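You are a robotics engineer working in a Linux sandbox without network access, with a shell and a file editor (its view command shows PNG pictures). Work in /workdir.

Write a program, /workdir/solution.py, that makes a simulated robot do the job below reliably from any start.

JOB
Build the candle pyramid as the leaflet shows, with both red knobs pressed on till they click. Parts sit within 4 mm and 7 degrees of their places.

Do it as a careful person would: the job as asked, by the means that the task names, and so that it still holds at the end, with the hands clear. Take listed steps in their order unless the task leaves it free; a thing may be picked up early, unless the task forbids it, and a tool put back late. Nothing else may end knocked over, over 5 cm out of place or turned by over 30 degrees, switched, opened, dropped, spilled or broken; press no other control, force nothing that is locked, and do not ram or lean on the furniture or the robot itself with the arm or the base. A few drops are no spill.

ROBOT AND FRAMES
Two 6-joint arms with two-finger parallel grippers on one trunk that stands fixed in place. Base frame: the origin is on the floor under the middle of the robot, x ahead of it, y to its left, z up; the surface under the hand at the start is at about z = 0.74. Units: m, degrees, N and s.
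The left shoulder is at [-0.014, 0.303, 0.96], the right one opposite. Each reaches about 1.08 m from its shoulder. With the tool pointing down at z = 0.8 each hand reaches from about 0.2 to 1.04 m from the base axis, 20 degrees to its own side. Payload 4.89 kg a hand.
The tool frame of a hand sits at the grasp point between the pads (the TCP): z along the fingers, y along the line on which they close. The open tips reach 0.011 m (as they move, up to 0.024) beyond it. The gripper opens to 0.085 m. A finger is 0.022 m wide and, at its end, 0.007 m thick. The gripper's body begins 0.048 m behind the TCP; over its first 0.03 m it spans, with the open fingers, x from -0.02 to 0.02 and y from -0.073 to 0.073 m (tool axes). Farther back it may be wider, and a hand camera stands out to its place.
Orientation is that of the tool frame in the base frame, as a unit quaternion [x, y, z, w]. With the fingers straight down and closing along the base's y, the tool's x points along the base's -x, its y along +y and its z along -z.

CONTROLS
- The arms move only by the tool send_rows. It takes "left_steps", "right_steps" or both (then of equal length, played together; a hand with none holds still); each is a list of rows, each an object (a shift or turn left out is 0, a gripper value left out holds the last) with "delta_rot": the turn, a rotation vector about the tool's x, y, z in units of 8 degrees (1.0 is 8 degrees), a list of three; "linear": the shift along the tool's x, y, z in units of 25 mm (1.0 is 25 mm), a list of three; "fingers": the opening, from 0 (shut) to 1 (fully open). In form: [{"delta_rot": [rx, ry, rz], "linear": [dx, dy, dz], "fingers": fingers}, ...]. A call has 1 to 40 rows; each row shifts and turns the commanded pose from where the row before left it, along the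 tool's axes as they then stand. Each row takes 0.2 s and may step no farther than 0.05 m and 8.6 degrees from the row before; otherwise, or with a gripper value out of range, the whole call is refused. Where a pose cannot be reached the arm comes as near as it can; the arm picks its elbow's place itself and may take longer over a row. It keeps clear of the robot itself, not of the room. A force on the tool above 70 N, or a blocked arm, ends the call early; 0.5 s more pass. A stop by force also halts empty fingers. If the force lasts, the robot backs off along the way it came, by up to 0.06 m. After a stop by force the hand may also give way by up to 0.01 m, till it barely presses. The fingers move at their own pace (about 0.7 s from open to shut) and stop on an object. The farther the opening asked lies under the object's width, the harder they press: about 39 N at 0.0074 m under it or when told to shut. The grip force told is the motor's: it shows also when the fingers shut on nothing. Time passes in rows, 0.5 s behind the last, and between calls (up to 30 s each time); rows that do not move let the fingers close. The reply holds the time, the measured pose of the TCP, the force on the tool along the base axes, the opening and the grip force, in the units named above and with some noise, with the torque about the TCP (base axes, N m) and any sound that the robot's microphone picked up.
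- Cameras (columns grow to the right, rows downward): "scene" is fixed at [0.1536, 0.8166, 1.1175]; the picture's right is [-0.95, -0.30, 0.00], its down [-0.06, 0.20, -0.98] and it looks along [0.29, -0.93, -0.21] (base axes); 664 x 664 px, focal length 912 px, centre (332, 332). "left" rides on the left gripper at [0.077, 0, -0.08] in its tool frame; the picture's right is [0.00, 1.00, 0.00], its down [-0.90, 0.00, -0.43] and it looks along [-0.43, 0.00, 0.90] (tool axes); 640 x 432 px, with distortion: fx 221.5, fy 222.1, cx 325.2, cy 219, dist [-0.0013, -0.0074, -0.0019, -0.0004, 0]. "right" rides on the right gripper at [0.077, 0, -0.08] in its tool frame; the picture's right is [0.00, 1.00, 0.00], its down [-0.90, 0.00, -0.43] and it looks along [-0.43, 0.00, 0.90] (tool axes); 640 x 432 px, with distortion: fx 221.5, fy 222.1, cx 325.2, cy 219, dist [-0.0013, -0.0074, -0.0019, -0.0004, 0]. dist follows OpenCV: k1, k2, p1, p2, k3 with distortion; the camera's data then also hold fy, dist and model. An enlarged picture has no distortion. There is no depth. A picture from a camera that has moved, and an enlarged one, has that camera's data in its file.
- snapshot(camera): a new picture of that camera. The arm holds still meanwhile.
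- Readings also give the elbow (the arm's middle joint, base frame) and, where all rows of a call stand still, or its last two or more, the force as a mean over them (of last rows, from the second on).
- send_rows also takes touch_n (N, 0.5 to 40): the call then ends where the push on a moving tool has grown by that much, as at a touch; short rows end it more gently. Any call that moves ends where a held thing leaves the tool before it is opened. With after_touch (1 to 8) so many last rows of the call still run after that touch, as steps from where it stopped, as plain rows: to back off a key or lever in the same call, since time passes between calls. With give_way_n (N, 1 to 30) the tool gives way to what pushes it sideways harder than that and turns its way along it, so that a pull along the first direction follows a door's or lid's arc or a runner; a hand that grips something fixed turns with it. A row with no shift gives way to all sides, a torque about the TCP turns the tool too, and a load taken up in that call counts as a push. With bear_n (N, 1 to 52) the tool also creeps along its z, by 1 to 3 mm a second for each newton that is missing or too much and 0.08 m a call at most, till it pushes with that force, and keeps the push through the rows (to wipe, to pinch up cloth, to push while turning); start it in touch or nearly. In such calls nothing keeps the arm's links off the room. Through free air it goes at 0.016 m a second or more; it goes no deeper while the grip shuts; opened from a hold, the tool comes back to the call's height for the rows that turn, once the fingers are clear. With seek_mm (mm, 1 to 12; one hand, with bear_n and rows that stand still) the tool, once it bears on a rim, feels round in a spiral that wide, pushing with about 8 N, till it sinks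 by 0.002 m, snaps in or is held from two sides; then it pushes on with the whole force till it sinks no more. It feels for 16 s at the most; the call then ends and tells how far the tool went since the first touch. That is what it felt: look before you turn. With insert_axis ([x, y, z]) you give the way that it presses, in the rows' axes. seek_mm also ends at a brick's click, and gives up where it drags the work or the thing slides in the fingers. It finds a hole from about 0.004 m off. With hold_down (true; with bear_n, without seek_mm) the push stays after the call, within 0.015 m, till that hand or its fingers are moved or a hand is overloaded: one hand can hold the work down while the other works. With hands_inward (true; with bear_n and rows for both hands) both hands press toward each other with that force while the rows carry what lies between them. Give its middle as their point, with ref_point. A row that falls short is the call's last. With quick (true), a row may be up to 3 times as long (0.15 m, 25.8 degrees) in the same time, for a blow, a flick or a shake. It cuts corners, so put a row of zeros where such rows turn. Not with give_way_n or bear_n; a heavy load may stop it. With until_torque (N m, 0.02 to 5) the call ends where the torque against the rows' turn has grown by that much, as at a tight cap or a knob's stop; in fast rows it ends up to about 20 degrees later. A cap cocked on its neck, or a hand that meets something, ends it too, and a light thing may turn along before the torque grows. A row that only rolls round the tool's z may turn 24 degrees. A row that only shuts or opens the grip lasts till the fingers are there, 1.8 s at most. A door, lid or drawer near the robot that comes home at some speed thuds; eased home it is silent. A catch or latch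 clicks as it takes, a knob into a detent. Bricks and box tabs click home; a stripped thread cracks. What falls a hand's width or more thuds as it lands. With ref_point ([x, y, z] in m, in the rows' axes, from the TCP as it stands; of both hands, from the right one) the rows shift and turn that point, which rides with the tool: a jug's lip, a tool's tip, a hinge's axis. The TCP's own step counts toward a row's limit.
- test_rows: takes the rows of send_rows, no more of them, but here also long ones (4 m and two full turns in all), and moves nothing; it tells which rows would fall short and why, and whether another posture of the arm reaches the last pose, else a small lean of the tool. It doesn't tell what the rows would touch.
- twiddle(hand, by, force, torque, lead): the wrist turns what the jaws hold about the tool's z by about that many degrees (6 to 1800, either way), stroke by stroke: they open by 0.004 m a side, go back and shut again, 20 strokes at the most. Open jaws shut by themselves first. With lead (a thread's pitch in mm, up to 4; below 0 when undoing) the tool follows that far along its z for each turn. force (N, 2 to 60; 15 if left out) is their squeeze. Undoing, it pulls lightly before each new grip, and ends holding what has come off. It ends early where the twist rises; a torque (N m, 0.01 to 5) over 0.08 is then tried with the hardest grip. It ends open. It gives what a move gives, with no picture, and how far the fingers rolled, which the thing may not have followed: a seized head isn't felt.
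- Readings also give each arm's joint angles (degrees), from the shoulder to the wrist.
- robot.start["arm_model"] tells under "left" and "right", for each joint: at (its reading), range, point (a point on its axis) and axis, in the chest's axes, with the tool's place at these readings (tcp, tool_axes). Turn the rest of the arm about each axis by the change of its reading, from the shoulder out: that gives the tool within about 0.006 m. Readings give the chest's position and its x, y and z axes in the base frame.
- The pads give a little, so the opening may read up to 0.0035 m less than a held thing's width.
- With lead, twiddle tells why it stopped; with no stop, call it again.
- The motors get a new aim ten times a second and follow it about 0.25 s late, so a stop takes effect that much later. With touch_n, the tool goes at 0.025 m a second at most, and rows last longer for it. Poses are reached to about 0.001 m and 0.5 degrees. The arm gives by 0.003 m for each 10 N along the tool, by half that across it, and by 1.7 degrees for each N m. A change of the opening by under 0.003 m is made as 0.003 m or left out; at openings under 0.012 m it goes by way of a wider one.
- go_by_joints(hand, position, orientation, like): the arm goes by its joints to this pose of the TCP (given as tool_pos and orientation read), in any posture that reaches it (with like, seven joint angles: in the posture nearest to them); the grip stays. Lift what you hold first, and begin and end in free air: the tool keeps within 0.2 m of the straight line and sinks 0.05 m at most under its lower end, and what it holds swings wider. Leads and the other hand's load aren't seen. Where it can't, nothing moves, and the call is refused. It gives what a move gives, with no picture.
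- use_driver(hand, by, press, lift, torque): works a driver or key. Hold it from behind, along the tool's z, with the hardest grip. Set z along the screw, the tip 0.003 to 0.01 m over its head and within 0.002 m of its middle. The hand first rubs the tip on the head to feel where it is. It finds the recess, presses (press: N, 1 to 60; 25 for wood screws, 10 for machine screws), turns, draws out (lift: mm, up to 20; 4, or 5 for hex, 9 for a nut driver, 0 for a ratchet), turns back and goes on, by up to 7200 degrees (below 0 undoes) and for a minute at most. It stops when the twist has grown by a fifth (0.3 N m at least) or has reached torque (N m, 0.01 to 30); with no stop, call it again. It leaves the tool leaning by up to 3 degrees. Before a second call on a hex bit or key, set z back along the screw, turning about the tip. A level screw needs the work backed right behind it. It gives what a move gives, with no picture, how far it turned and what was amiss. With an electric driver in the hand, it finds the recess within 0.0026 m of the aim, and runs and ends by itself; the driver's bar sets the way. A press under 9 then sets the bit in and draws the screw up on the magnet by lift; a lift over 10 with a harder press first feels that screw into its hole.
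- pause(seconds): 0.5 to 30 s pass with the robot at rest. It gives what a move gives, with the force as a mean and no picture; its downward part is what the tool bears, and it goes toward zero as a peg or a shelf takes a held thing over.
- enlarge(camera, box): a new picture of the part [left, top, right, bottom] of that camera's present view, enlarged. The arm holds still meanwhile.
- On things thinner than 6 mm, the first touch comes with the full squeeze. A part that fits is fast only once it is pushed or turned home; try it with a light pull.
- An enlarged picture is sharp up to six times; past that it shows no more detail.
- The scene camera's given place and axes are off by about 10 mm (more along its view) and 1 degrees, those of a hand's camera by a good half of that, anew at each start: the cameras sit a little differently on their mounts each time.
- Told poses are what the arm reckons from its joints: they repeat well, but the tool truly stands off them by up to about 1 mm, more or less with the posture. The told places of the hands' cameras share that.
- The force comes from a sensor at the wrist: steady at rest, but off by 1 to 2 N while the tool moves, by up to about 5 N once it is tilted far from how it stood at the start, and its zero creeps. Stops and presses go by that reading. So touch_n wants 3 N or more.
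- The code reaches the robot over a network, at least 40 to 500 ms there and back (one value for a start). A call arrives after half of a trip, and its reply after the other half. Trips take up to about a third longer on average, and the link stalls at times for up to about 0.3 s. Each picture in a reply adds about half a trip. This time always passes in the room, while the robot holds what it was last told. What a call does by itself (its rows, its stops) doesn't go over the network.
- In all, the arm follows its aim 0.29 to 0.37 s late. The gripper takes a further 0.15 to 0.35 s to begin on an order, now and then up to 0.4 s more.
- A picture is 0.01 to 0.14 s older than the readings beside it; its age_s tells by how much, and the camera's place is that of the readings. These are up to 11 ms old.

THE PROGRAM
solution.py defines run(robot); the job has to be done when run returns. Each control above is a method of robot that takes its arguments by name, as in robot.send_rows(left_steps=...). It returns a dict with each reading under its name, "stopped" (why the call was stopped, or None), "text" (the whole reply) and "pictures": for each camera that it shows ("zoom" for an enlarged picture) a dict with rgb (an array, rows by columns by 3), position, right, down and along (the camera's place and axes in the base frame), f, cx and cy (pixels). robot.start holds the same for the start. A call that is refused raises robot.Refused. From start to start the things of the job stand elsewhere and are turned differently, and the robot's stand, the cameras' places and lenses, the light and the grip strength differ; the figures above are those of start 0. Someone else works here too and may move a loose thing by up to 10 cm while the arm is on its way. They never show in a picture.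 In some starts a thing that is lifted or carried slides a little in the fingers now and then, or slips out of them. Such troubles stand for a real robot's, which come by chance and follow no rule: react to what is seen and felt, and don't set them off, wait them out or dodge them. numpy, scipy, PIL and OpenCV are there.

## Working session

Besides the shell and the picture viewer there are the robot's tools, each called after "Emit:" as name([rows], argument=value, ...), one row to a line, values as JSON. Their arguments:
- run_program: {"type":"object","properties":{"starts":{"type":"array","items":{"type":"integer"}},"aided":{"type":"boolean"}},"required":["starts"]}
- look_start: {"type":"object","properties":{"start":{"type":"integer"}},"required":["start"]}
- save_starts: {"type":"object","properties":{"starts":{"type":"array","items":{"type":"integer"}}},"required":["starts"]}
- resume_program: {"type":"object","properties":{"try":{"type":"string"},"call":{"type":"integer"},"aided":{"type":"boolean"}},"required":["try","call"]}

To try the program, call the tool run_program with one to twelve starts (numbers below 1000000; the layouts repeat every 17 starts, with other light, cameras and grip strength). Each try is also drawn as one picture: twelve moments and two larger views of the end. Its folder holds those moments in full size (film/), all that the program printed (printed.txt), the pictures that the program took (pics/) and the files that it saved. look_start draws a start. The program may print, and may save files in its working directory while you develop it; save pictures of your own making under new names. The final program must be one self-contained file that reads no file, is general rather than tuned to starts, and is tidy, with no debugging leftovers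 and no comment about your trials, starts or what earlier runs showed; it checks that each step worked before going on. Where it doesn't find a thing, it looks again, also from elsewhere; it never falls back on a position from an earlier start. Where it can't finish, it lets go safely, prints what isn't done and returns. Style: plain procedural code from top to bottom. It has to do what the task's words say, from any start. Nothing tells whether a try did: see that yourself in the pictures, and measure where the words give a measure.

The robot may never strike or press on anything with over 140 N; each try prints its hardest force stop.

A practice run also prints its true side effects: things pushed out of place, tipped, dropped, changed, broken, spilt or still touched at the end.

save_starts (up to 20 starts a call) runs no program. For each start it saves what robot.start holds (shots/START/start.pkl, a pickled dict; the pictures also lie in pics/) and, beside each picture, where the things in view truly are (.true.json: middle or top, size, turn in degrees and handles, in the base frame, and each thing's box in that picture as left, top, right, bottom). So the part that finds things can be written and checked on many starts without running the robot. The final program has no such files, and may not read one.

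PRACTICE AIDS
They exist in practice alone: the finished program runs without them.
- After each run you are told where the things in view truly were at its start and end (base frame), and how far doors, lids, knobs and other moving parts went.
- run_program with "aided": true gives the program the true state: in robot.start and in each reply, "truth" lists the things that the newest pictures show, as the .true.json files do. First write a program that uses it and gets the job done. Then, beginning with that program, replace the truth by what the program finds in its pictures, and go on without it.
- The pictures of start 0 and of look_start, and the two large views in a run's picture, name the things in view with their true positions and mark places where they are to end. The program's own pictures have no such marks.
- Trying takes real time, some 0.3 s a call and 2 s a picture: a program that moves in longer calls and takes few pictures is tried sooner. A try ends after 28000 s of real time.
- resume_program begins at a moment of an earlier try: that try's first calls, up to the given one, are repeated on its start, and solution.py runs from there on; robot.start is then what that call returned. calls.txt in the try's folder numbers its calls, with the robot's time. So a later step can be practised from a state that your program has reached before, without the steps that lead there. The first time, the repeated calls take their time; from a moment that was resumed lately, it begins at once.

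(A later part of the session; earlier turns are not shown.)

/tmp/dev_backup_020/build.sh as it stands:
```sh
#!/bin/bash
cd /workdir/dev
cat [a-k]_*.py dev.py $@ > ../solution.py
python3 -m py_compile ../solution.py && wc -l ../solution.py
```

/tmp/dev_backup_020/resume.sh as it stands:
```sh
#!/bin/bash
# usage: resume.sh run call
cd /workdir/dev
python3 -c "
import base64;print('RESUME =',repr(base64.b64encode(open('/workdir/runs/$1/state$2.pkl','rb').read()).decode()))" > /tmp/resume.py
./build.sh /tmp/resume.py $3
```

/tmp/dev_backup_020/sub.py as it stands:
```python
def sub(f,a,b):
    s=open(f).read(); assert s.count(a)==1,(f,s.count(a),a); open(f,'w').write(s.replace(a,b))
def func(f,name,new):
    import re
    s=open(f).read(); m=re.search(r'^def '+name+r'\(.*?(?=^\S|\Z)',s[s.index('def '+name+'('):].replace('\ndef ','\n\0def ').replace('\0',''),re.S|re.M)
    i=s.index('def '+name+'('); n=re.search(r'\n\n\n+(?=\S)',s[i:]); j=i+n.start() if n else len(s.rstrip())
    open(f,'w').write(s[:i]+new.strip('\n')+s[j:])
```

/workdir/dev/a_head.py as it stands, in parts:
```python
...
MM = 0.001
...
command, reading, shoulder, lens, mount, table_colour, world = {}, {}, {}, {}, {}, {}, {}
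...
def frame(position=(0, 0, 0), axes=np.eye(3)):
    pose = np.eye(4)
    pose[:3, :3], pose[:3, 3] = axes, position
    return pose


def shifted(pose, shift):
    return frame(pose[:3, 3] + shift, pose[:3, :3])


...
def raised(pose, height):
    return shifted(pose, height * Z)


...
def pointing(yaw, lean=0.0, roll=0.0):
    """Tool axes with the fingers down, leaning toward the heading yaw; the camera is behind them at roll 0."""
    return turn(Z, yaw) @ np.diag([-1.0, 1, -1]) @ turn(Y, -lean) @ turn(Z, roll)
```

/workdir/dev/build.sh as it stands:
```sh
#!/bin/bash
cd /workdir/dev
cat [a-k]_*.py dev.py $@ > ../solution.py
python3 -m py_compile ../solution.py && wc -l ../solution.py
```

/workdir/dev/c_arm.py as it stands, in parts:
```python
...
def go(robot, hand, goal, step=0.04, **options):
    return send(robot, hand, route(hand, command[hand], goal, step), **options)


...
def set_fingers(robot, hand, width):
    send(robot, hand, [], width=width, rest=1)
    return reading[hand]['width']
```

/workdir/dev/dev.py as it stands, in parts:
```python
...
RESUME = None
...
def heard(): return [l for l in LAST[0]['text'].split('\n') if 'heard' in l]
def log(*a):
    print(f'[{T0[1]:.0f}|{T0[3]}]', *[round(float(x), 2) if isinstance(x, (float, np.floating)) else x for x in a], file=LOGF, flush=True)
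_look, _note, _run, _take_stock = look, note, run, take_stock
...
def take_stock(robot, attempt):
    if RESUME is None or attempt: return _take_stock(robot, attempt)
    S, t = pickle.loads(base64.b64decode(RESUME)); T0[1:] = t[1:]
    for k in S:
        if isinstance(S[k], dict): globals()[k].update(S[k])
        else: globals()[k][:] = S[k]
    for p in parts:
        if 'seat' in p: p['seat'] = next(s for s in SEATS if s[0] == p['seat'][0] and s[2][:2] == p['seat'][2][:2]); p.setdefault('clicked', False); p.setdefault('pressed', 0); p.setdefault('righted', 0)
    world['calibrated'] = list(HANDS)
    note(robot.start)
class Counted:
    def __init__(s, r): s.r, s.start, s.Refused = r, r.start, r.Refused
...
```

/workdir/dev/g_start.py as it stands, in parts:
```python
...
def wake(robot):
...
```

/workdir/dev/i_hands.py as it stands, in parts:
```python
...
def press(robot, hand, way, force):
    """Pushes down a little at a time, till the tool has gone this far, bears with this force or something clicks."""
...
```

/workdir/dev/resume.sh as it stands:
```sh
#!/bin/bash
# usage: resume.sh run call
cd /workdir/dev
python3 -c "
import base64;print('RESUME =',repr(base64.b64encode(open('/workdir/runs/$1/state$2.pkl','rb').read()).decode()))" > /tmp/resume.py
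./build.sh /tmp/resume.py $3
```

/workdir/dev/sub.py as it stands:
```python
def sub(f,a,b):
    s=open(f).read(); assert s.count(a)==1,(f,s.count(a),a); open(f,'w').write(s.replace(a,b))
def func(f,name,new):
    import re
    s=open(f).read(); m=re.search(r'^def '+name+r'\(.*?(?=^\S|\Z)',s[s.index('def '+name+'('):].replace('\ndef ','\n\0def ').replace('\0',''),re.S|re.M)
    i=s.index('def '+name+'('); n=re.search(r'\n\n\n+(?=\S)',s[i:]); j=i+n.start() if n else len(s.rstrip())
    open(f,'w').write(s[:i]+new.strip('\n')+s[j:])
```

View /workdir/v/m.png

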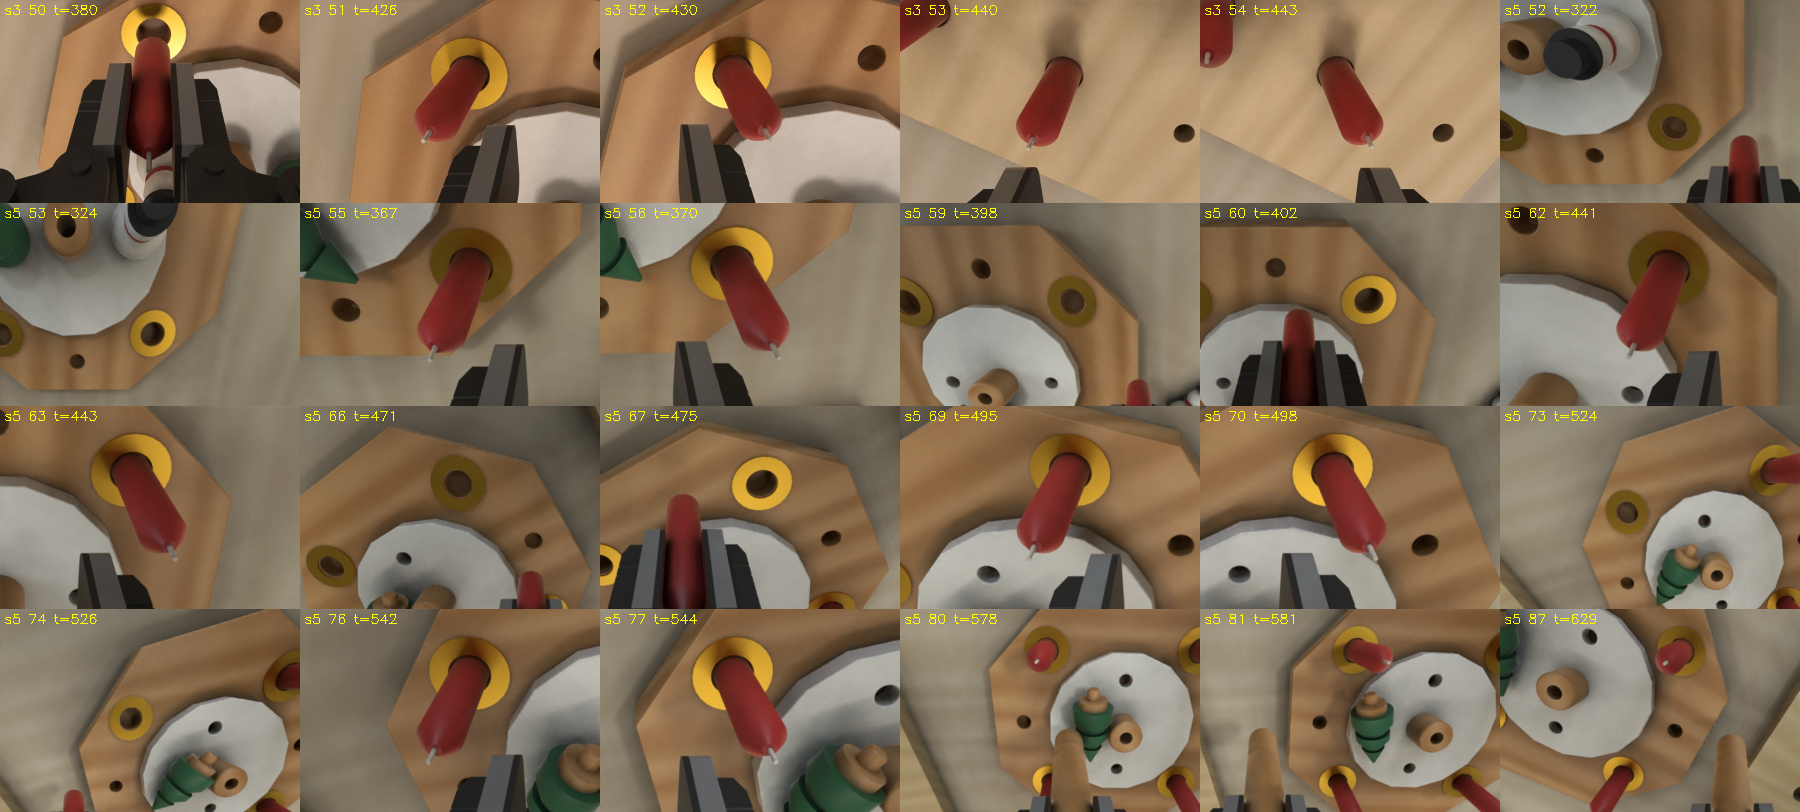

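```bash
cd /workdir/dev; ls ../runs/027_start5/state*.pkl; cat > /tmp/peek.py <<'E'

_note2 = note
def note(reply):
    r = _note2(reply)
    T = {t['name']: t for t in reply.get('truth', [])}
    h = 'left'
    log('  T', reading[h]['force'], round(reading[h]['pose'][2, 3] * 1000, 1), round(reading[h]['width'] * 1000, 1), [(k.split()[-1], T[k]['centre']) for k in ('pyramid base', 'white turntable', 'wooden tree', 'wooden snowman') if k in T], heard())
    return r
_fill = fill
def fill(robot, seat):
    _fill(robot, seat)
    raise SystemExit
def run(robot):
    try: _run(Counted(robot))
    except SystemExit: pass
E
./resume.sh 027_start5 210 /tmp/peek.py; sed -n 208,212p ../runs/027_start5/calls.txt
```

```text
../runs/027_start5/state117.pkl
../runs/027_start5/state161.pkl
../runs/027_start5/state210.pkl
../runs/027_start5/state266.pkl
../runs/027_start5/state318.pkl
../runs/027_start5/state358.pkl
../runs/027_start5/state397.pkl
../runs/027_start5/state440.pkl
../runs/027_start5/state476.pkl
../runs/027_start5/state561.pkl
../runs/027_start5/state694.pkl
../runs/027_start5/state731.pkl
../runs/027_start5/state750.pkl
../runs/027_start5/state79.pkl
../runs/027_start5/state801.pkl
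../runs/027_start5/state847.pkl
1853 ../solution.py
208 289.0 s test_rows
209 290.5 s send_rows
210 290.8 s enlarge
211 296.3 s send_rows
212 296.4 s test_rows
```

Emit:
resume_program(try="027_start5", call=210, aided=true)

```text
start 5: the program crashed; ended at 291 s after 0 calls; force stops 0; side effects: none; picture: runs/028_start5/film.png
truly, at the start (base frame, m): pyramid base middle [0.63, 0.21, 0.751], turned -50.0 degrees; thin candle middle [0.422, 0.365, 0.778], turned -49.0 degrees; thin candle middle [0.468, 0.312, 0.778], turned -49.0 degrees; thin candle middle [0.464, 0.402, 0.778], turned -49.0 degrees; thin candle middle [0.51, 0.349, 0.778], turned -49.0 degrees; turned pillar middle [0.49, 0.458, 0.814], turned -49.0 degrees; turned pillar middle [0.57, 0.368, 0.814], turned -49.0 degrees; wooden tree middle [0.345, 0.252, 0.752], turned 146.0 degrees; wooden snowman middle [0.489, 0.189, 0.751], turned 82.0 degrees; thin spindle middle [0.53, 0.413, 0.817], turned -49.0 degrees; white turntable middle [0.761, 0.01, 0.767], turned -38.0 degrees; green beam middle [0.741, -0.08, 0.764], turned -38.0 degrees; vane wheel middle [0.907, 0.007, 0.778], turned -38.0 degrees; round knob middle [0.875, -0.117, 0.768], turned -163.0 degrees; round knob middle [0.855, -0.172, 0.768], turned 86.0 degrees; green t-shirt middle [0.614, 0.558, 0.775], its own corners (two of the hem, then the upper outer ends) [[0.56, 0.473, 0.742], [0.634, 0.527, 0.741], [0.715, 0.558, 0.741], [0.521, 0.602, 0.741]], the middle of its top edge [0.655, 0.654, 0.748], 22% lying open
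truly, at the end (base frame, m): pyramid base middle [0.63, 0.21, 0.751], turned -50.0 degrees; thin candle middle [0.422, 0.365, 0.778], turned -49.0 degrees; thin candle middle [0.468, 0.312, 0.778], turned -49.0 degrees; thin candle middle [0.464, 0.402, 0.778], turned -49.0 degrees; thin candle middle [0.51, 0.349, 0.778], turned -49.0 degrees; turned pillar middle [0.49, 0.458, 0.814], turned -49.0 degrees; turned pillar middle [0.57, 0.368, 0.814], turned -49.0 degrees; wooden tree middle [0.606, 0.187, 0.791], turned -17.0 degrees; wooden snowman middle [0.654, 0.233, 0.791], turned 57.0 degrees; thin spindle middle [0.53, 0.413, 0.817], turned -49.0 degrees; white turntable middle [0.63, 0.21, 0.771], turned -47.0 degrees; green beam middle [0.741, -0.08, 0.764], turned -38.0 degrees; vane wheel middle [0.907, 0.007, 0.778], turned -38.0 degrees; round knob middle [0.875, -0.117, 0.768], turned -163.0 degrees; round knob middle [0.855, -0.172, 0.768], turned 86.0 degrees; small peg board middle [0.466, 0.357, 0.749], turned -49.0 degrees
Traceback (most recent call last):
  File "solution.py", line 1852, in run
    try: _run(Counted(robot))
         ~~~~^^^^^^^^^^^^^^^^
  File "solution.py", line 1776, in run
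    wake(robot)
    ~~~~^^^^^^^
  File "solution.py", line 1177, in wake
    picture = robot.start['pictures'][hand]
              ~~~~~~~~~~~~~~~~~~~~~~~^^^^^^
KeyError: 'left'
```

```bash
cd /workdir/dev; python3 - <<'E'
from sub import *
sub('dev.py',"    note(robot.start)\nclass","_wake = wake\ndef wake(robot):\n    if RESUME is None: _wake(robot)\nclass")
E
./resume.sh 027_start5 210 /tmp/peek.py
```

```text
1855 ../solution.py
```

Emit:
resume_program(try="027_start5", call=210, aided=true)

```text
start 5: the program ran to its end; ended at 347 s after 43 calls; force stops 0; side effects: none; picture: runs/029_start5/film.png
truly, at the start (base frame, m): pyramid base middle [0.63, 0.21, 0.751], turned -50.0 degrees; thin candle middle [0.422, 0.365, 0.778], turned -49.0 degrees; thin candle middle [0.468, 0.312, 0.778], turned -49.0 degrees; thin candle middle [0.464, 0.402, 0.778], turned -49.0 degrees; thin candle middle [0.51, 0.349, 0.778], turned -49.0 degrees; turned pillar middle [0.49, 0.458, 0.814], turned -49.0 degrees; turned pillar middle [0.57, 0.368, 0.814], turned -49.0 degrees; wooden tree middle [0.345, 0.252, 0.752], turned 146.0 degrees; wooden snowman middle [0.489, 0.189, 0.751], turned 82.0 degrees; thin spindle middle [0.53, 0.413, 0.817], turned -49.0 degrees; white turntable middle [0.761, 0.01, 0.767], turned -38.0 degrees; green beam middle [0.741, -0.08, 0.764], turned -38.0 degrees; vane wheel middle [0.907, 0.007, 0.778], turned -38.0 degrees; round knob middle [0.875, -0.117, 0.768], turned -163.0 degrees; round knob middle [0.855, -0.172, 0.768], turned 86.0 degrees; green t-shirt middle [0.614, 0.558, 0.775], its own corners (two of the hem, then the upper outer ends) [[0.56, 0.473, 0.742], [0.634, 0.527, 0.741],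 [0.715, 0.558, 0.741], [0.521, 0.602, 0.741]], the middle of its top edge [0.655, 0.654, 0.748], 22% lying open
truly, at the end (base frame, m): pyramid base middle [0.63, 0.21, 0.751], turned -50.0 degrees; thin candle middle [0.422, 0.365, 0.778], turned -49.0 degrees; thin candle middle [0.701, 0.204, 0.781], turned -54.0 degrees; thin candle middle [0.464, 0.402, 0.778], turned -49.0 degrees; thin candle middle [0.51, 0.349, 0.778], turned -49.0 degrees; turned pillar middle [0.49, 0.458, 0.814], turned -49.0 degrees; turned pillar middle [0.57, 0.368, 0.814], turned -49.0 degrees; wooden tree middle [0.605, 0.187, 0.791], turned -17.0 degrees; wooden snowman middle [0.654, 0.232, 0.791], turned 57.0 degrees; thin spindle middle [0.53, 0.413, 0.817], turned -49.0 degrees; white turntable middle [0.629, 0.21, 0.771], turned -47.0 degrees; green beam middle [0.741, -0.08, 0.764], turned -38.0 degrees; vane wheel middle [0.907, 0.007, 0.778], turned -38.0 degrees; round knob middle [0.875, -0.117, 0.768], turned -163.0 degrees; round knob middle [0.855, -0.172, 0.768], turned 86.0 degrees; large peg board middle [0.837, -0.006, 0.749], turned -38.0 degrees
```

```bash
cd /workdir/dev; d=$(ls -d ../runs/*_start5 | tail -1); tail -32 $d/log.txt | cut -c1-230
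```

```text
[304|219]   T [ 0.3 -0.6  0.9] 850.0 26.5 [('base', [0.63, 0.21, 0.751]), ('turntable', [0.63, 0.21, 0.771]), ('tree', [0.606, 0.187, 0.791]), ('snowman', [0.654, 0.233, 0.791])] []
[307|220]   T [0. 0. 1.] 802.9 26.5 [('base', [0.63, 0.21, 0.751]), ('turntable', [0.63, 0.21, 0.771]), ('tree', [0.606, 0.187, 0.791]), ('snowman', [0.654, 0.233, 0.791])] []
[308|221]   T [0.1 0.2 0.9] 803.2 26.5 [('base', [0.63, 0.21, 0.751]), ('turntable', [0.63, 0.21, 0.771]), ('tree', [0.606, 0.187, 0.791]), ('snowman', [0.654, 0.233, 0.791])] []
[310|222]   T [0.1 0.3 0.7] 803.2 26.5 [('base', [0.63, 0.21, 0.751]), ('turntable', [0.63, 0.21, 0.771]), ('tree', [0.606, 0.187, 0.791]), ('snowman', [0.654, 0.233, 0.791])] []
[311|223]   T [0.1 0.  0.9] 803.2 26.5 [('base', [0.63, 0.21, 0.751]), ('turntable', [0.63, 0.21, 0.771]), ('tree', [0.606, 0.187, 0.791]), ('snowman', [0.654, 0.233, 0.791])] []
[312|224]   T [0.2 0.1 0.3] 803.1 26.5 [('base', [0.63, 0.21, 0.751]), ('turntable', [0.63, 0.21, 0.771]), ('tree', [0.606, 0.187, 0.791]), ('snowman', [0.654, 0.233, 0.791])] []
[314|225]   T [0.  0.  0.6] 803.2 14.0 [('base', [0.63, 0.21, 0.751]), ('turntable', [0.63, 0.21, 0.771]), ('tree', [0.606, 0.187, 0.791]), ('snowman', [0.654, 0.233, 0.791])] []
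[314|225]   shut 14.0 [0.  0.  0.6] [-0.34 -0.73  0.02]
[316|226]   T [0.1 0.  0.2] 849.7 14.0 [('base', [0.63, 0.21, 0.751]), ('turntable', [0.63, 0.21, 0.771]), ('tree', [0.606, 0.187, 0.791]), ('snowman', [0.654, 0.233, 0.791])] []
[316|226]    carry [[0.47, 0.31, 0.85], [0.47, 0.31, 0.85], [0.71, 0.28, 0.85], [0.7, 0.2, 0.85], [0.7, 0.2, 0.84]]
[320|228]   T [-0.3 -0.5  0.8] 839.3 14.0 [('base', [0.63, 0.21, 0.751]), ('turntable', [0.63, 0.21, 0.771]), ('tree', [0.606, 0.187, 0.791]), ('snowman', [0.654, 0.233, 0.791])] []
[322|230]   T [-0.3 -0.3  0.7] 838.8 14.0 [('base', [0.63, 0.21, 0.751]), ('turntable', [0.63, 0.21, 0.771]), ('tree', [0.606, 0.187, 0.791]), ('snowman', [0.654, 0.233, 0.791])] []
[324|233]   T [0.  0.2 0.1] 839.0 14.0 [('base', [0.63, 0.21, 0.751]), ('turntable', [0.63, 0.21, 0.771]), ('tree', [0.606, 0.187, 0.791]), ('snowman', [0.654, 0.233, 0.791])] []
[324|234]   base [52, 53] share 0.76 moved [-0.19 -0.06  0.3 ] -0.07 0.02
[326|236]   T [ 0.1 -0.6  0.4] 839.2 14.0 [('base', [0.63, 0.21, 0.751]), ('turntable', [0.63, 0.21, 0.771]), ('tree', [0.606, 0.187, 0.791]), ('snowman', [0.654, 0.233, 0.791])] []
[326|237]    grip 54 0.71 0.8
[326|237]   grip 54 share 0.8 shift [ 1.02 -0.08  0.22] foot [ 0.43 -0.18  0.23] turn [0.37 0.77 0.  ]
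[328|238]   T [ 0.4 -0.4  0.4] 839.0 14.0 [('base', [0.63, 0.21, 0.751]), ('turntable', [0.63, 0.21, 0.771]), ('tree', [0.606, 0.187, 0.791]), ('snowman', [0.654, 0.233, 0.791])] []
[329|239]   T [-0.1 -0.4  0.5] 822.4 14.0 [('base', [0.63, 0.21, 0.751]), ('turntable', [0.63, 0.21, 0.771]), ('tree', [0.606, 0.187, 0.791]), ('snowman', [0.654, 0.233, 0.791])] []
[330|240]   T [ 0.2 -0.3  0.7] 821.3 14.0 [('base', [0.63, 0.21, 0.751]), ('turntable', [0.63, 0.21, 0.771]), ('tree', [0.606, 0.187, 0.791]), ('snowman', [0.654, 0.233, 0.791])] []
[332|241]   T [ 0.2 -0.1  0.5] 821.4 14.0 [('base', [0.63, 0.21, 0.751]), ('turntable', [0.63, 0.21, 0.771]), ('tree', [0.606, 0.187, 0.791]), ('snowman', [0.654, 0.233, 0.791])] []
[333|242]   T [ 0.  -0.5  0.5] 821.5 14.0 [('base', [0.63, 0.21, 0.751]), ('turntable', [0.63, 0.21, 0.771]), ('tree', [0.606, 0.187, 0.791]), ('snowman', [0.654, 0.233, 0.791])] []
[336|243]   T [1.5 0.9 5.8] 805.4 14.0 [('base', [0.63, 0.21, 0.751]), ('turntable', [0.63, 0.21, 0.771]), ('tree', [0.605, 0.187, 0.792]), ('snowman', [0.654, 0.233, 0.79])] []
[336|243]   lower [ 0.36 -0.72 -0.64] [1.5 0.9 5.8] False []
[338|244]   T [2.5 0.4 3. ] 805.4 14.0 [('base', [0.63, 0.21, 0.751]), ('turntable', [0.63, 0.21, 0.771]), ('tree', [0.605, 0.187, 0.791]), ('snowman', [0.654, 0.233, 0.791])] []
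[339|245]   T [2.4 0.5 1. ] 805.4 14.0 [('base', [0.63, 0.21, 0.751]), ('turntable', [0.63, 0.21, 0.771]), ('tree', [0.605, 0.187, 0.791]), ('snowman', [0.654, 0.233, 0.791])] []
[341|246]   T [0.  0.  0.6] 805.6 25.7 [('base', [0.63, 0.21, 0.751]), ('turntable', [0.629, 0.21, 0.771]), ('tree', [0.605, 0.187, 0.791]), ('snowman', [0.654, 0.232, 0.791])] []
[342|247]   T [0.1 0.  0.4] 853.1 25.7 [('base', [0.63, 0.21, 0.751]), ('turntable', [0.629, 0.21, 0.771]), ('tree', [0.605, 0.187, 0.791]), ('snowman', [0.654, 0.232, 0.791])] []
[345|249]   T [-0.4 -0.2  0.9] 853.3 25.7 [('base', [0.63, 0.21, 0.751]), ('turntable', [0.629, 0.21, 0.771]), ('tree', [0.605, 0.187, 0.791]), ('snowman', [0.654, 0.232, 0.791])] []
[347|252]   T [-0.2 -0.4  0.9] 853.7 25.7 [('base', [0.63, 0.21, 0.751]), ('turntable', [0.629, 0.21, 0.771]), ('tree', [0.605, 0.187, 0.791]), ('snowman', [0.654, 0.232, 0.791])] []
[347|253]   inspect candle [55, 56] share 0.81 moved [-0.6  -0.25 -0.37] at [0.7  0.2  0.75] tilt 0.79
[347|253]   seated candle True 0.92 -0.37 0.79 False
```

```bash
cd /workdir/dev; cat > /tmp/peek.py <<'E'

_note2 = note
def note(reply):
    r = _note2(reply)
    T = {t['name']: t for t in reply.get('truth', [])}
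    C = [t['centre'] for t in reply.get('truth', []) if t['name'] == 'thin candle' and t['centre'][0] > 0.6]
    h = 'left'
    log('T', reading[h]['force'], np.array(reply[h + '_ft_torque']), (reading[h]['pose'][:3, 3] * 1000).round(1), C, [T[k]['centre'] for k in ('pyramid base', 'white turntable', 'wooden tree', 'wooden snowman') if k in T], heard(), reply['stopped'])
    return r
def run(robot):
    robot = Counted(robot); note(robot.start); h = 'left'; command[h] = reading[h]['pose']; world['x'] = 0
    idle = 0.5
    press(robot, h, 0.01037, 28)
    set_fingers(robot, h, 0.026)
    go(robot, h, raised(command[h], 0.047), step=0.01)
shoulder.update(left=np.array([.06,.42,.96]),right=np.array([.06,-.42,.96]))
E
./build.sh /tmp/peek.py
```

```text
1855 ../solution.py
```

Emit:
resume_program(try="027_start5", call=243, aided=true)

```text
start 5: the program ran to its end; ended at 364 s after 17 calls; force stops 0; side effects: none; picture: runs/030_start5/film.png
truly, at the start (base frame, m): pyramid base middle [0.63, 0.21, 0.751], turned -50.0 degrees; thin candle middle [0.422, 0.365, 0.778], turned -49.0 degrees; thin candle middle [0.468, 0.312, 0.778], turned -49.0 degrees; thin candle middle [0.464, 0.402, 0.778], turned -49.0 degrees; thin candle middle [0.51, 0.349, 0.778], turned -49.0 degrees; turned pillar middle [0.49, 0.458, 0.814], turned -49.0 degrees; turned pillar middle [0.57, 0.368, 0.814], turned -49.0 degrees; wooden tree middle [0.345, 0.252, 0.752], turned 146.0 degrees; wooden snowman middle [0.489, 0.189, 0.751], turned 82.0 degrees; thin spindle middle [0.53, 0.413, 0.817], turned -49.0 degrees; white turntable middle [0.761, 0.01, 0.767], turned -38.0 degrees; green beam middle [0.741, -0.08, 0.764], turned -38.0 degrees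; vane wheel middle [0.907, 0.007, 0.778], turned -38.0 degrees; round knob middle [0.875, -0.117, 0.768], turned -163.0 degrees; round knob middle [0.855, -0.172, 0.768], turned 86.0 degrees; green t-shirt middle [0.614, 0.558, 0.775], its own corners (two of the hem, then the upper outer ends) [[0.56, 0.473, 0.742], [0.634, 0.527, 0.741], [0.715, 0.558, 0.741], [0.521, 0.602, 0.741]], the middle of its top edge [0.655, 0.654, 0.748], 22% lying open
truly, at the end (base frame, m): pyramid base middle [0.63, 0.21, 0.751], turned -50.0 degrees; thin candle middle [0.422, 0.365, 0.778], turned -49.0 degrees; thin candle middle [0.702, 0.204, 0.781], turned -54.0 degrees; thin candle middle [0.464, 0.402, 0.778], turned -49.0 degrees; thin candle middle [0.51, 0.349, 0.778], turned -49.0 degrees; turned pillar middle [0.49, 0.458, 0.814], turned -49.0 degrees; turned pillar middle [0.57, 0.368, 0.814], turned -49.0 degrees; wooden tree middle [0.647, 0.186, 0.783], turned -107.0 degrees; wooden snowman middle [0.697, 0.279, 0.766], turned -103.0 degrees; thin spindle middle [0.53, 0.413, 0.817], turned -49.0 degrees; white turntable middle [0.63, 0.21, 0.771], turned -51.0 degrees; green beam middle [0.741, -0.08, 0.764], turned -38.0 degrees; vane wheel middle [0.907, 0.007, 0.778], turned -38.0 degrees; round knob middle [0.875, -0.117, 0.768], turned -163.0 degrees; round knob middle [0.855, -0.172, 0.768], turned 86.0 degrees; pyramid leaflet middle [0.932, 0.361, 0.873], turned -55.0 degrees
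```

```bash
cd /workdir/dev; d=$(ls -d ../runs/*_start5 | tail -1); cat $d/log.txt | cut -c1-230 | tr -s ' '
```

```text
[335|0] T [ 0. -0.1 1.1] [ 0. 0.05 -0.02] [700.6 205.5 816.8] [[0.701, 0.206, 0.792]] [[0.63, 0.21, 0.751], [0.63, 0.21, 0.771], [0.606, 0.187, 0.791], [0.654, 0.233, 0.791]] [] stopped in row 7 (left hand): the force on the 
[337|1] T [-0.4 0.2 5.3] [ 0. 0.11 -0.03] [700.7 205.4 816.8] [[0.701, 0.206, 0.791]] [[0.63, 0.21, 0.751], [0.63, 0.21, 0.771], [0.606, 0.187, 0.792], [0.654, 0.233, 0.79]] [] None
[338|2] T [-1.3 0.4 9.4] [ 0.05 0.15 -0.02] [700.9 205.4 816.7] [[0.701, 0.206, 0.791]] [[0.63, 0.21, 0.751], [0.63, 0.21, 0.772], [0.606, 0.188, 0.792], [0.654, 0.233, 0.791]] [] None
[340|3] T [ 1.3 -1.4 3.8] [-0.08 -0.05 -0.02] [701.5 204.6 812.5] [[0.702, 0.205, 0.787]] [[0.63, 0.21, 0.751], [0.63, 0.21, 0.771], [0.646, 0.179, 0.783], [0.695, 0.267, 0.771]] [] None
[342|4] T [ 0.2 -2.1 4.7] [-0.1 0.03 -0.02] [701.3 204.6 810.3] [[0.702, 0.205, 0.785]] [[0.63, 0.21, 0.751], [0.63, 0.21, 0.771], [0.647, 0.172, 0.783], [0.697, 0.279, 0.766]] [] None
[344|5] T [ 0.2 -2.3 4.4] [-0.06 0.03 -0.02] [701.2 204.6 808.4] [[0.702, 0.205, 0.783]] [[0.63, 0.21, 0.751], [0.63, 0.21, 0.771], [0.647, 0.172, 0.783], [0.697, 0.279, 0.766]] [] None
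[346|6] T [ 0. -2.2 4.5] [-0.09 0.03 -0.02] [701.4 204.5 806.2] [[0.702, 0.204, 0.781]] [[0.63, 0.21, 0.751], [0.63, 0.21, 0.771], [0.647, 0.172, 0.783], [0.697, 0.279, 0.766]] [] None
[347|7] T [ 0.8 -2. 8.7] [-0.05 0.04 -0.02] [701.3 204.5 805.8] [[0.702, 0.204, 0.781]] [[0.63, 0.21, 0.751], [0.63, 0.21, 0.772], [0.647, 0.173, 0.783], [0.697, 0.279, 0.766]] [] None
[349|8] T [-0.1 -1.6 13.4] [-0.01 0.12 -0.02] [701.5 204.2 805.5] [[0.702, 0.205, 0.78]] [[0.63, 0.21, 0.751], [0.631, 0.21, 0.772], [0.647, 0.175, 0.783], [0.697, 0.279, 0.765]] [] None
[351|9] T [-0.5 -1. 17.3] [-0.05 0.19 -0.02] [701.8 204.4 805.3] [[0.702, 0.205, 0.78]] [[0.63, 0.21, 0.752], [0.631, 0.21, 0.772], [0.648, 0.187, 0.784], [0.696, 0.279, 0.765]] [] None
[353|10] T [-2.1 1.5 22.4] [ 0.03 0.26 -0.02] [702. 204.6 805.3] [[0.703, 0.205, 0.78]] [[0.631, 0.21, 0.752], [0.631, 0.211, 0.773], [0.648, 0.187, 0.784], [0.696, 0.279, 0.764]] [] None
[354|11] T [-1.9 1.2 23.8] [-0.06 0.29 -0.02] [702.3 204.4 805. ] [[0.703, 0.205, 0.78]] [[0.631, 0.21, 0.752], [0.631, 0.211, 0.773], [0.648, 0.187, 0.784], [0.696, 0.279, 0.764]] [] None
[356|12] T [-0.4 -0.4 24.7] [-0.12 0.15 -0.01] [702.3 204.2 803.2] [[0.703, 0.205, 0.78]] [[0.631, 0.21, 0.752], [0.631, 0.211, 0.773], [0.648, 0.187, 0.784], [0.696, 0.279, 0.764]] [] None
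[356|12] pressed 23.6 -3.23 [-0.4 -0.4] []
[358|13] T [ 0.3 -1.9 11.5] [-0.09 -0.01 -0.03] [702.1 204.1 803.4] [[0.703, 0.204, 0.78]] [[0.63, 0.21, 0.752], [0.631, 0.21, 0.772], [0.647, 0.186, 0.783], [0.696, 0.279, 0.765]] [] None
[360|14] T [ 2.2 -2.1 4.7] [-0.1 -0.08 -0.03] [701.9 204.2 803.7] [[0.702, 0.204, 0.781]] [[0.63, 0.21, 0.751], [0.63, 0.21, 0.771], [0.647, 0.186, 0.783], [0.697, 0.279, 0.766]] [] None
[361|15] T [ 2.5 -2.2 2.6] [-0.08 -0.15 -0.04] [701.8 204.3 803.7] [[0.702, 0.204, 0.781]] [[0.63, 0.21, 0.751], [0.63, 0.21, 0.771], [0.647, 0.186, 0.783], [0.697, 0.279, 0.766]] [] None
[363|16] T [ 0.2 -0.2 0.9] [ 0.03 0.03 -0.02] [700.7 204.8 802.7] [[0.702, 0.204, 0.781]] [[0.63, 0.21, 0.751], [0.63, 0.21, 0.771], [0.647, 0.186, 0.783], [0.697, 0.279, 0.766]] [] None
[364|17] T [-0.1 -0.2 0.3] [ 0.02 0.01 -0.03] [701.2 205.1 850. ] [[0.702, 0.204, 0.781]] [[0.63, 0.21, 0.751], [0.63, 0.21, 0.771], [0.647, 0.186, 0.783], [0.697, 0.279, 0.766]] [] None
```

```bash
cd /workdir/dev; cat > /tmp/peek.py <<'E'

def run(robot):
    robot = Counted(robot); _wake(robot); world['base'] = frame([.63, .21, .76]); h = 'left'
    def show(tag):
        P = [reading[h]['pose']] + [(note(robot.pause(seconds=0.5)), reading[h]['pose'])[1] for _ in range(3)]
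        m = np.mean(P[1:], 0)
        log(tag, ((P[0] - command[h])[:3, 3] / MM).round(1), ((m - command[h])[:3, 3] / MM).round(2), Rotation.from_matrix(m[:3, :3] @ command[h][:3, :3].T).as_rotvec(degrees=True).round(2))
    for spot, roll in (([.70, .20, .95], 30), ([.55, .05, .97], -60)):
        go(robot, h, frame(spot, pointing(0, 0, roll)), rest=1); show('there')
        for k in range(3):
            go(robot, h, raised(command[h], -0.01), step=0.002, rest=2); show('down')
        for k in range(2):
            go(robot, h, raised(command[h], -0.01), step=0.002, rest=2, touch_n=7); show('down touch')
        for k in range(6):
            go(robot, h, shifted(command[h], 0.0003 * X), rest=2); show('+x')
        for k in range(6):
            go(robot, h, shifted(command[h], -0.0003 * X), rest=2); show('-x')
        for k in range(4):
            go(robot, h, shifted(command[h], 0.0004 * Y), rest=2); show('+y')
        for k in range(4):
            go(robot, h, shifted(command[h], -0.0004 * Y), rest=2); show('-y')
        for d in (X, -X, Y, -Y, Z, -Z):
            go(robot, h, shifted(command[h], 0.01 * d), rest=2); show(f'10 {d}')
E
./build.sh /tmp/peek.py
```

```text
1862 ../solution.py
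```

Emit:
resume_program(try="027_start5", call=0)

```text
refused: call: 1 to 866 in that try
```

```bash
cd /workdir/dev; d=$(ls -d ../runs/*_start5 | tail -1); cat $d/log.txt | cut -c1-230 | tr -s ' ' | cut -d' ' -f2-
```

```text
T [ 0. -0.1 1.1] [ 0. 0.05 -0.02] [700.6 205.5 816.8] [[0.701, 0.206, 0.792]] [[0.63, 0.21, 0.751], [0.63, 0.21, 0.771], [0.606, 0.187, 0.791], [0.654, 0.233, 0.791]] [] stopped in row 7 (left hand): the force on the 
T [-0.4 0.2 5.3] [ 0. 0.11 -0.03] [700.7 205.4 816.8] [[0.701, 0.206, 0.791]] [[0.63, 0.21, 0.751], [0.63, 0.21, 0.771], [0.606, 0.187, 0.792], [0.654, 0.233, 0.79]] [] None
T [-1.3 0.4 9.4] [ 0.05 0.15 -0.02] [700.9 205.4 816.7] [[0.701, 0.206, 0.791]] [[0.63, 0.21, 0.751], [0.63, 0.21, 0.772], [0.606, 0.188, 0.792], [0.654, 0.233, 0.791]] [] None
T [ 1.3 -1.4 3.8] [-0.08 -0.05 -0.02] [701.5 204.6 812.5] [[0.702, 0.205, 0.787]] [[0.63, 0.21, 0.751], [0.63, 0.21, 0.771], [0.646, 0.179, 0.783], [0.695, 0.267, 0.771]] [] None
T [ 0.2 -2.1 4.7] [-0.1 0.03 -0.02] [701.3 204.6 810.3] [[0.702, 0.205, 0.785]] [[0.63, 0.21, 0.751], [0.63, 0.21, 0.771], [0.647, 0.172, 0.783], [0.697, 0.279, 0.766]] [] None
T [ 0.2 -2.3 4.4] [-0.06 0.03 -0.02] [701.2 204.6 808.4] [[0.702, 0.205, 0.783]] [[0.63, 0.21, 0.751], [0.63, 0.21, 0.771], [0.647, 0.172, 0.783], [0.697, 0.279, 0.766]] [] None
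T [ 0. -2.2 4.5] [-0.09 0.03 -0.02] [701.4 204.5 806.2] [[0.702, 0.204, 0.781]] [[0.63, 0.21, 0.751], [0.63, 0.21, 0.771], [0.647, 0.172, 0.783], [0.697, 0.279, 0.766]] [] None
T [ 0.8 -2. 8.7] [-0.05 0.04 -0.02] [701.3 204.5 805.8] [[0.702, 0.204, 0.781]] [[0.63, 0.21, 0.751], [0.63, 0.21, 0.772], [0.647, 0.173, 0.783], [0.697, 0.279, 0.766]] [] None
T [-0.1 -1.6 13.4] [-0.01 0.12 -0.02] [701.5 204.2 805.5] [[0.702, 0.205, 0.78]] [[0.63, 0.21, 0.751], [0.631, 0.21, 0.772], [0.647, 0.175, 0.783], [0.697, 0.279, 0.765]] [] None
T [-0.5 -1. 17.3] [-0.05 0.19 -0.02] [701.8 204.4 805.3] [[0.702, 0.205, 0.78]] [[0.63, 0.21, 0.752], [0.631, 0.21, 0.772], [0.648, 0.187, 0.784], [0.696, 0.279, 0.765]] [] None
T [-2.1 1.5 22.4] [ 0.03 0.26 -0.02] [702. 204.6 805.3] [[0.703, 0.205, 0.78]] [[0.631, 0.21, 0.752], [0.631, 0.211, 0.773], [0.648, 0.187, 0.784], [0.696, 0.279, 0.764]] [] None
T [-1.9 1.2 23.8] [-0.06 0.29 -0.02] [702.3 204.4 805. ] [[0.703, 0.205, 0.78]] [[0.631, 0.21, 0.752], [0.631, 0.211, 0.773], [0.648, 0.187, 0.784], [0.696, 0.279, 0.764]] [] None
T [-0.4 -0.4 24.7] [-0.12 0.15 -0.01] [702.3 204.2 803.2] [[0.703, 0.205, 0.78]] [[0.631, 0.21, 0.752], [0.631, 0.211, 0.773], [0.648, 0.187, 0.784], [0.696, 0.279, 0.764]] [] None
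pressed 23.6 -3.23 [-0.4 -0.4] []
T [ 0.3 -1.9 11.5] [-0.09 -0.01 -0.03] [702.1 204.1 803.4] [[0.703, 0.204, 0.78]] [[0.63, 0.21, 0.752], [0.631, 0.21, 0.772], [0.647, 0.186, 0.783], [0.696, 0.279, 0.765]] [] None
T [ 2.2 -2.1 4.7] [-0.1 -0.08 -0.03] [701.9 204.2 803.7] [[0.702, 0.204, 0.781]] [[0.63, 0.21, 0.751], [0.63, 0.21, 0.771], [0.647, 0.186, 0.783], [0.697, 0.279, 0.766]] [] None
T [ 2.5 -2.2 2.6] [-0.08 -0.15 -0.04] [701.8 204.3 803.7] [[0.702, 0.204, 0.781]] [[0.63, 0.21, 0.751], [0.63, 0.21, 0.771], [0.647, 0.186, 0.783], [0.697, 0.279, 0.766]] [] None
T [ 0.2 -0.2 0.9] [ 0.03 0.03 -0.02] [700.7 204.8 802.7] [[0.702, 0.204, 0.781]] [[0.63, 0.21, 0.751], [0.63, 0.21, 0.771], [0.647, 0.186, 0.783], [0.697, 0.279, 0.766]] [] None
T [-0.1 -0.2 0.3] [ 0.02 0.01 -0.03] [701.2 205.1 850. ] [[0.702, 0.204, 0.781]] [[0.63, 0.21, 0.751], [0.63, 0.21, 0.771], [0.647, 0.186, 0.783], [0.697, 0.279, 0.766]] [] None
```

```bash
cd /workdir/dev; sed -n 1,6p ../runs/027_start5/calls.txt; sed -i 's/robot = Counted(robot); _wake(robot);/robot = Counted(robot); note(robot.start); command.update({k: reading[k]["pose"] for k in HANDS}); shoulder.update(left=np.array([.06,.42,.96]),right=np.array([.06,-.42,.96]));/' /tmp/peek.py; ./build.sh /tmp/peek.py
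```

```text
1 1.6 s send_rows
2 3.1 s send_rows
3 3.2 s enlarge
4 3.7 s test_rows
5 5.8 s send_rows
6 5.9 s test_rows
1862 ../solution.py
```

Emit:
resume_program(try="027_start5", call=228)

```text
start 5: the program ran to its end; ended at 625 s after 256 calls; force stops 0; side effects: pyramid candle1 is still touched; picture: runs/031_start5/film.png
truly, at the start (base frame, m): pyramid base middle [0.63, 0.21, 0.751], turned -50.0 degrees; thin candle middle [0.422, 0.365, 0.778], turned -49.0 degrees; thin candle middle [0.468, 0.312, 0.778], turned -49.0 degrees; thin candle middle [0.464, 0.402, 0.778], turned -49.0 degrees; thin candle middle [0.51, 0.349, 0.778], turned -49.0 degrees; turned pillar middle [0.49, 0.458, 0.814], turned -49.0 degrees; turned pillar middle [0.57, 0.368, 0.814], turned -49.0 degrees; wooden tree middle [0.345, 0.252, 0.752], turned 146.0 degrees; wooden snowman middle [0.489, 0.189, 0.751], turned 82.0 degrees; thin spindle middle [0.53, 0.413, 0.817], turned -49.0 degrees; white turntable middle [0.761, 0.01, 0.767], turned -38.0 degrees; green beam middle [0.741, -0.08, 0.764], turned -38.0 degrees; vane wheel middle [0.907, 0.007, 0.778], turned -38.0 degrees; round knob middle [0.875, -0.117, 0.768], turned -163.0 degrees; round knob middle [0.855, -0.172, 0.768], turned 86.0 degrees; green t-shirt middle [0.614, 0.558, 0.775], its own corners (two of the hem, then the upper outer ends) [[0.56, 0.473, 0.742], [0.634, 0.527, 0.741], [0.715, 0.558, 0.741], [0.521, 0.602, 0.741]], the middle of its top edge [0.655, 0.654, 0.748], 22% lying open
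truly, at the end (base frame, m): pyramid base middle [0.63, 0.21, 0.751], turned -50.0 degrees; thin candle middle [0.422, 0.365, 0.778], turned -49.0 degrees; thin candle middle [0.55, 0.05, 0.893], turned 54.0 degrees; thin candle middle [0.464, 0.402, 0.778], turned -49.0 degrees; thin candle middle [0.51, 0.349, 0.778], turned -49.0 degrees; turned pillar middle [0.49, 0.458, 0.814], turned -49.0 degrees; turned pillar middle [0.57, 0.368, 0.814], turned -49.0 degrees; wooden tree middle [0.606, 0.187, 0.791], turned -17.0 degrees; wooden snowman middle [0.654, 0.233, 0.791], turned 57.0 degrees; thin spindle middle [0.53, 0.413, 0.817], turned -49.0 degrees; white turntable middle [0.63, 0.21, 0.771], turned -47.0 degrees; green beam middle [0.741, -0.08, 0.764], turned -38.0 degrees; vane wheel middle [0.907, 0.007, 0.778], turned -38.0 degrees; round knob middle [0.875, -0.117, 0.768], turned -163.0 degrees; round knob middle [0.855, -0.172, 0.768], turned 86.0 degrees; large peg board middle [0.837, -0.006, 0.749], turned -38.0 degrees
```

```bash
cd /workdir/dev; d=$(ls -d ../runs/*_start5 | tail -1); echo $d; grep -v "^\S* T " $d/log.txt | cut -c1-130 | tr -s ' ' | cut -d' ' -f2-
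```

```text
../runs/031_start5
there [-0.6 -0.3 0.1] [-0.6 -0.3 -0.1] [-0.14 -0.08 -0.13]
down [-0.2 -0.4 0. ] [-0.2 -0.4 0. ] [-0.14 -0.08 -0.13]
down [-0.3 -0.2 -0.6] [-0.3 -0.2 -0.6] [-0.14 -0.08 -0.13]
down [-0.6 -0.3 -0.2] [-0.6 -0.37 -0.2 ] [-0.14 -0.08 -0.13]
down touch [-0.2 -0.4 -0.9] [-0.2 -0.43 -0.8 ] [-0.14 -0.08 -0.13]
down touch [-0.1 -0.4 -1. ] [ 0. -0.4 -1. ] [-0.14 -0.08 -0.13]
+x [-0.3 -0.4 -1. ] [-0.3 -0.4 -1. ] [-0.14 -0.08 -0.13]
+x [ 0.2 -0.1 -1.1] [ 0.2 -0.1 -1.1] [-0.14 -0.08 -0.13]
+x [-0.1 -0.1 -1.1] [-0.1 -0.1 -1.1] [-0.14 -0.08 -0.13]
+x [-0.4 -0.1 -1.1] [-0.4 -0.1 -1.1] [-0.14 -0.08 -0.13]
+x [ 0.2 -0.1 -1.1] [ 0.2 -0.2 -1.1] [-0.14 -0.08 -0.13]
+x [-0.1 -0.2 -1.1] [-0.1 -0.2 -1.1] [-0.14 -0.08 -0.13]
-x [ 0.2 -0.2 -1.1] [ 0.2 -0.2 -1.1] [-0.14 -0.08 -0.13]
-x [-0.2 -0.4 -0.8] [-0.1 -0.3 -0.8] [-0.14 -0.08 -0.13]
-x [ 0.2 -0.3 -0.8] [ 0.2 -0.3 -0.8] [-0.14 -0.08 -0.13]
-x [ 0.4 -0.3 -0.8] [ 0.43 -0.3 -0.8 ] [-0.14 -0.08 -0.13]
-x [-0.1 -0.4 -1.1] [-0.1 -0.4 -1.1] [-0.14 -0.08 -0.13]
-x [ 0.2 -0.4 -1.1] [ 0.2 -0.4 -1.1] [-0.14 -0.08 -0.13]
+y [ 0.2 -0.8 -1.1] [ 0.2 -0.8 -1.1] [-0.14 -0.08 -0.13]
+y [-0.3 -0.2 -1.2] [-0.3 -0.2 -1.3] [-0.14 -0.08 -0.13]
+y [-0.3 -0.6 -1.3] [-0.3 -0.6 -1.3] [-0.14 -0.08 -0.13]
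+y [-0.3 -1. -1.3] [-0.3 -1. -1.3] [-0.14 -0.08 -0.13]
-y [-0.3 -0.6 -1.3] [-0.3 -0.6 -1.3] [-0.14 -0.08 -0.13]
-y [-0.3 -0.2 -1.3] [-0.3 -0.2 -1.3] [-0.14 -0.08 -0.13]
-y [-0.3 0.2 -1.3] [-0.3 0.2 -1.3] [-0.14 -0.08 -0.13]
-y [ 0.1 -0.6 -1.3] [ 0.1 -0.6 -1.3] [-0.14 -0.08 -0.13]
10 [1. 0. 0.] [-0.3 -0.3 -1.1] [-0.3 -0.3 -1.1] [-0.14 -0.08 -0.13]
10 [-1. -0. -0.] [-0.1 -0.4 -1.3] [-0.13 -0.37 -1.3 ] [-0.14 -0.08 -0.13]
10 [0. 1. 0.] [-0.2 -1. -1.5] [-0.17 -1. -1.6 ] [-0.14 -0.08 -0.13]
10 [-0. -1. -0.] [-0.1 -0.8 -1.6] [-0.1 -0.7 -1.5] [-0.14 -0.08 -0.13]
10 [0. 0. 1.] [ 0. -0.7 -1.2] [ 0. -0.7 -1.3] [-0.14 -0.08 -0.13]
10 [-0. -0. -1.] [-0.1 -0.6 -1.6] [ 0. -0.6 -1.5] [-0.14 -0.08 -0.13]
there [-0.3 0.2 -1.2] [-0.3 -0.23 -1.27] [-0.14 -0.21 -0.25]
down [-0.5 -0.4 -1.2] [-0.5 -0.4 -1.1] [-0.14 -0.21 -0.25]
down [-0.5 -0.5 -1.7] [-0.5 -0.5 -1.7] [-0.14 -0.21 -0.25]
down [-0.6 -0.5 -2. ] [-0.6 -0.5 -1.9] [-0.14 -0.21 -0.25]
down touch [-0.4 -0.4 -1.7] [-0.4 -0.4 -1.6] [-0.14 -0.21 -0.25]
down touch [-0.1 -0.5 -1.9] [-0.1 -0.5 -1.83] [-0.14 -0.21 -0.25]
+x [-0.4 -0.5 -1.8] [-0.4 -0.5 -1.83] [-0.14 -0.21 -0.25]
+x [-0.7 -0.5 -1.8] [-0.7 -0.5 -1.8] [-0.14 -0.21 -0.25]
+x [-0.1 -0.2 -2.1] [-0.2 -0.2 -2.1] [-0.14 -0.21 -0.25]
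+x [-0.4 -0.2 -2.1] [-0.43 -0.2 -2.1 ] [-0.14 -0.21 -0.25]
+x [-0.8 -0.2 -2.1] [-0.8 -0.2 -2.1] [-0.14 -0.21 -0.25]
+x [-1. -0.2 -2.1] [-1.03 -0.2 -2.1 ] [-0.14 -0.21 -0.25]
-x [-0.8 -0.2 -2.1] [-0.8 -0.2 -2.07] [-0.14 -0.21 -0.25]
-x [-0.4 -0.2 -2.1] [-0.4 -0.2 -2.07] [-0.14 -0.21 -0.25]
-x [-0.2 -0.2 -2.1] [-0.2 -0.2 -2.1] [-0.14 -0.21 -0.25]
-x [-0.7 -0.7 -2.1] [-0.7 -0.6 -2.1] [-0.14 -0.21 -0.25]
-x [-0.4 -0.7 -2.1] [-0.4 -0.7 -2.1] [-0.14 -0.21 -0.25]
-x [-0.1 -0.6 -2.1] [-0.1 -0.67 -2.1 ] [-0.14 -0.21 -0.25]
+y [-0.3 -0.4 -2.1] [-0.3 -0.4 -2.1] [-0.14 -0.21 -0.25]
+y [-0.3 -0.8 -2.1] [-0.3 -0.8 -2.1] [-0.14 -0.21 -0.25]
+y [-0.6 0. -2.1] [-0.6 0. -2.13] [-0.14 -0.21 -0.25]
+y [-0.6 -0.4 -2.1] [-0.6 -0.4 -2.1] [-0.14 -0.21 -0.25]
-y [-0.6 0. -2.2] [-0.6 0. -2.1] [-0.14 -0.21 -0.25]
-y [-0.6 0.4 -2.1] [-0.6 0.4 -2.1] [-0.14 -0.21 -0.25]
-y [-0.4 -0.4 -2.1] [-0.4 -0.4 -2.1] [-0.14 -0.21 -0.25]
-y [-0.4 0. -2.1] [-0.4 0. -2.1] [-0.14 -0.21 -0.25]
10 [1. 0. 0.] [-0.4 -0.2 -2.1] [-0.4 -0.2 -2. ] [-0.14 -0.21 -0.25]
10 [-1. -0. -0.] [-0.3 -0.1 -2.7] [-0.3 -0.1 -2.73] [-0.14 -0.21 -0.25]
10 [0. 1. 0.] [-0.6 -0.7 -2.6] [-0.6 -0.7 -2.63] [-0.14 -0.21 -0.25]
10 [-0. -1. -0.] [-0.3 -0.1 -2.6] [-0.3 -0.1 -2.6] [-0.14 -0.21 -0.25]
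10 [0. 0. 1.] [-0.5 -0.1 -2.4] [-0.5 -0.1 -2.5] [-0.14 -0.21 -0.25]
10 [-0. -0. -1.] [-0.4 -0.1 -2.2] [-0.4 -0.1 -2.2] [-0.14 -0.21 -0.25]
```

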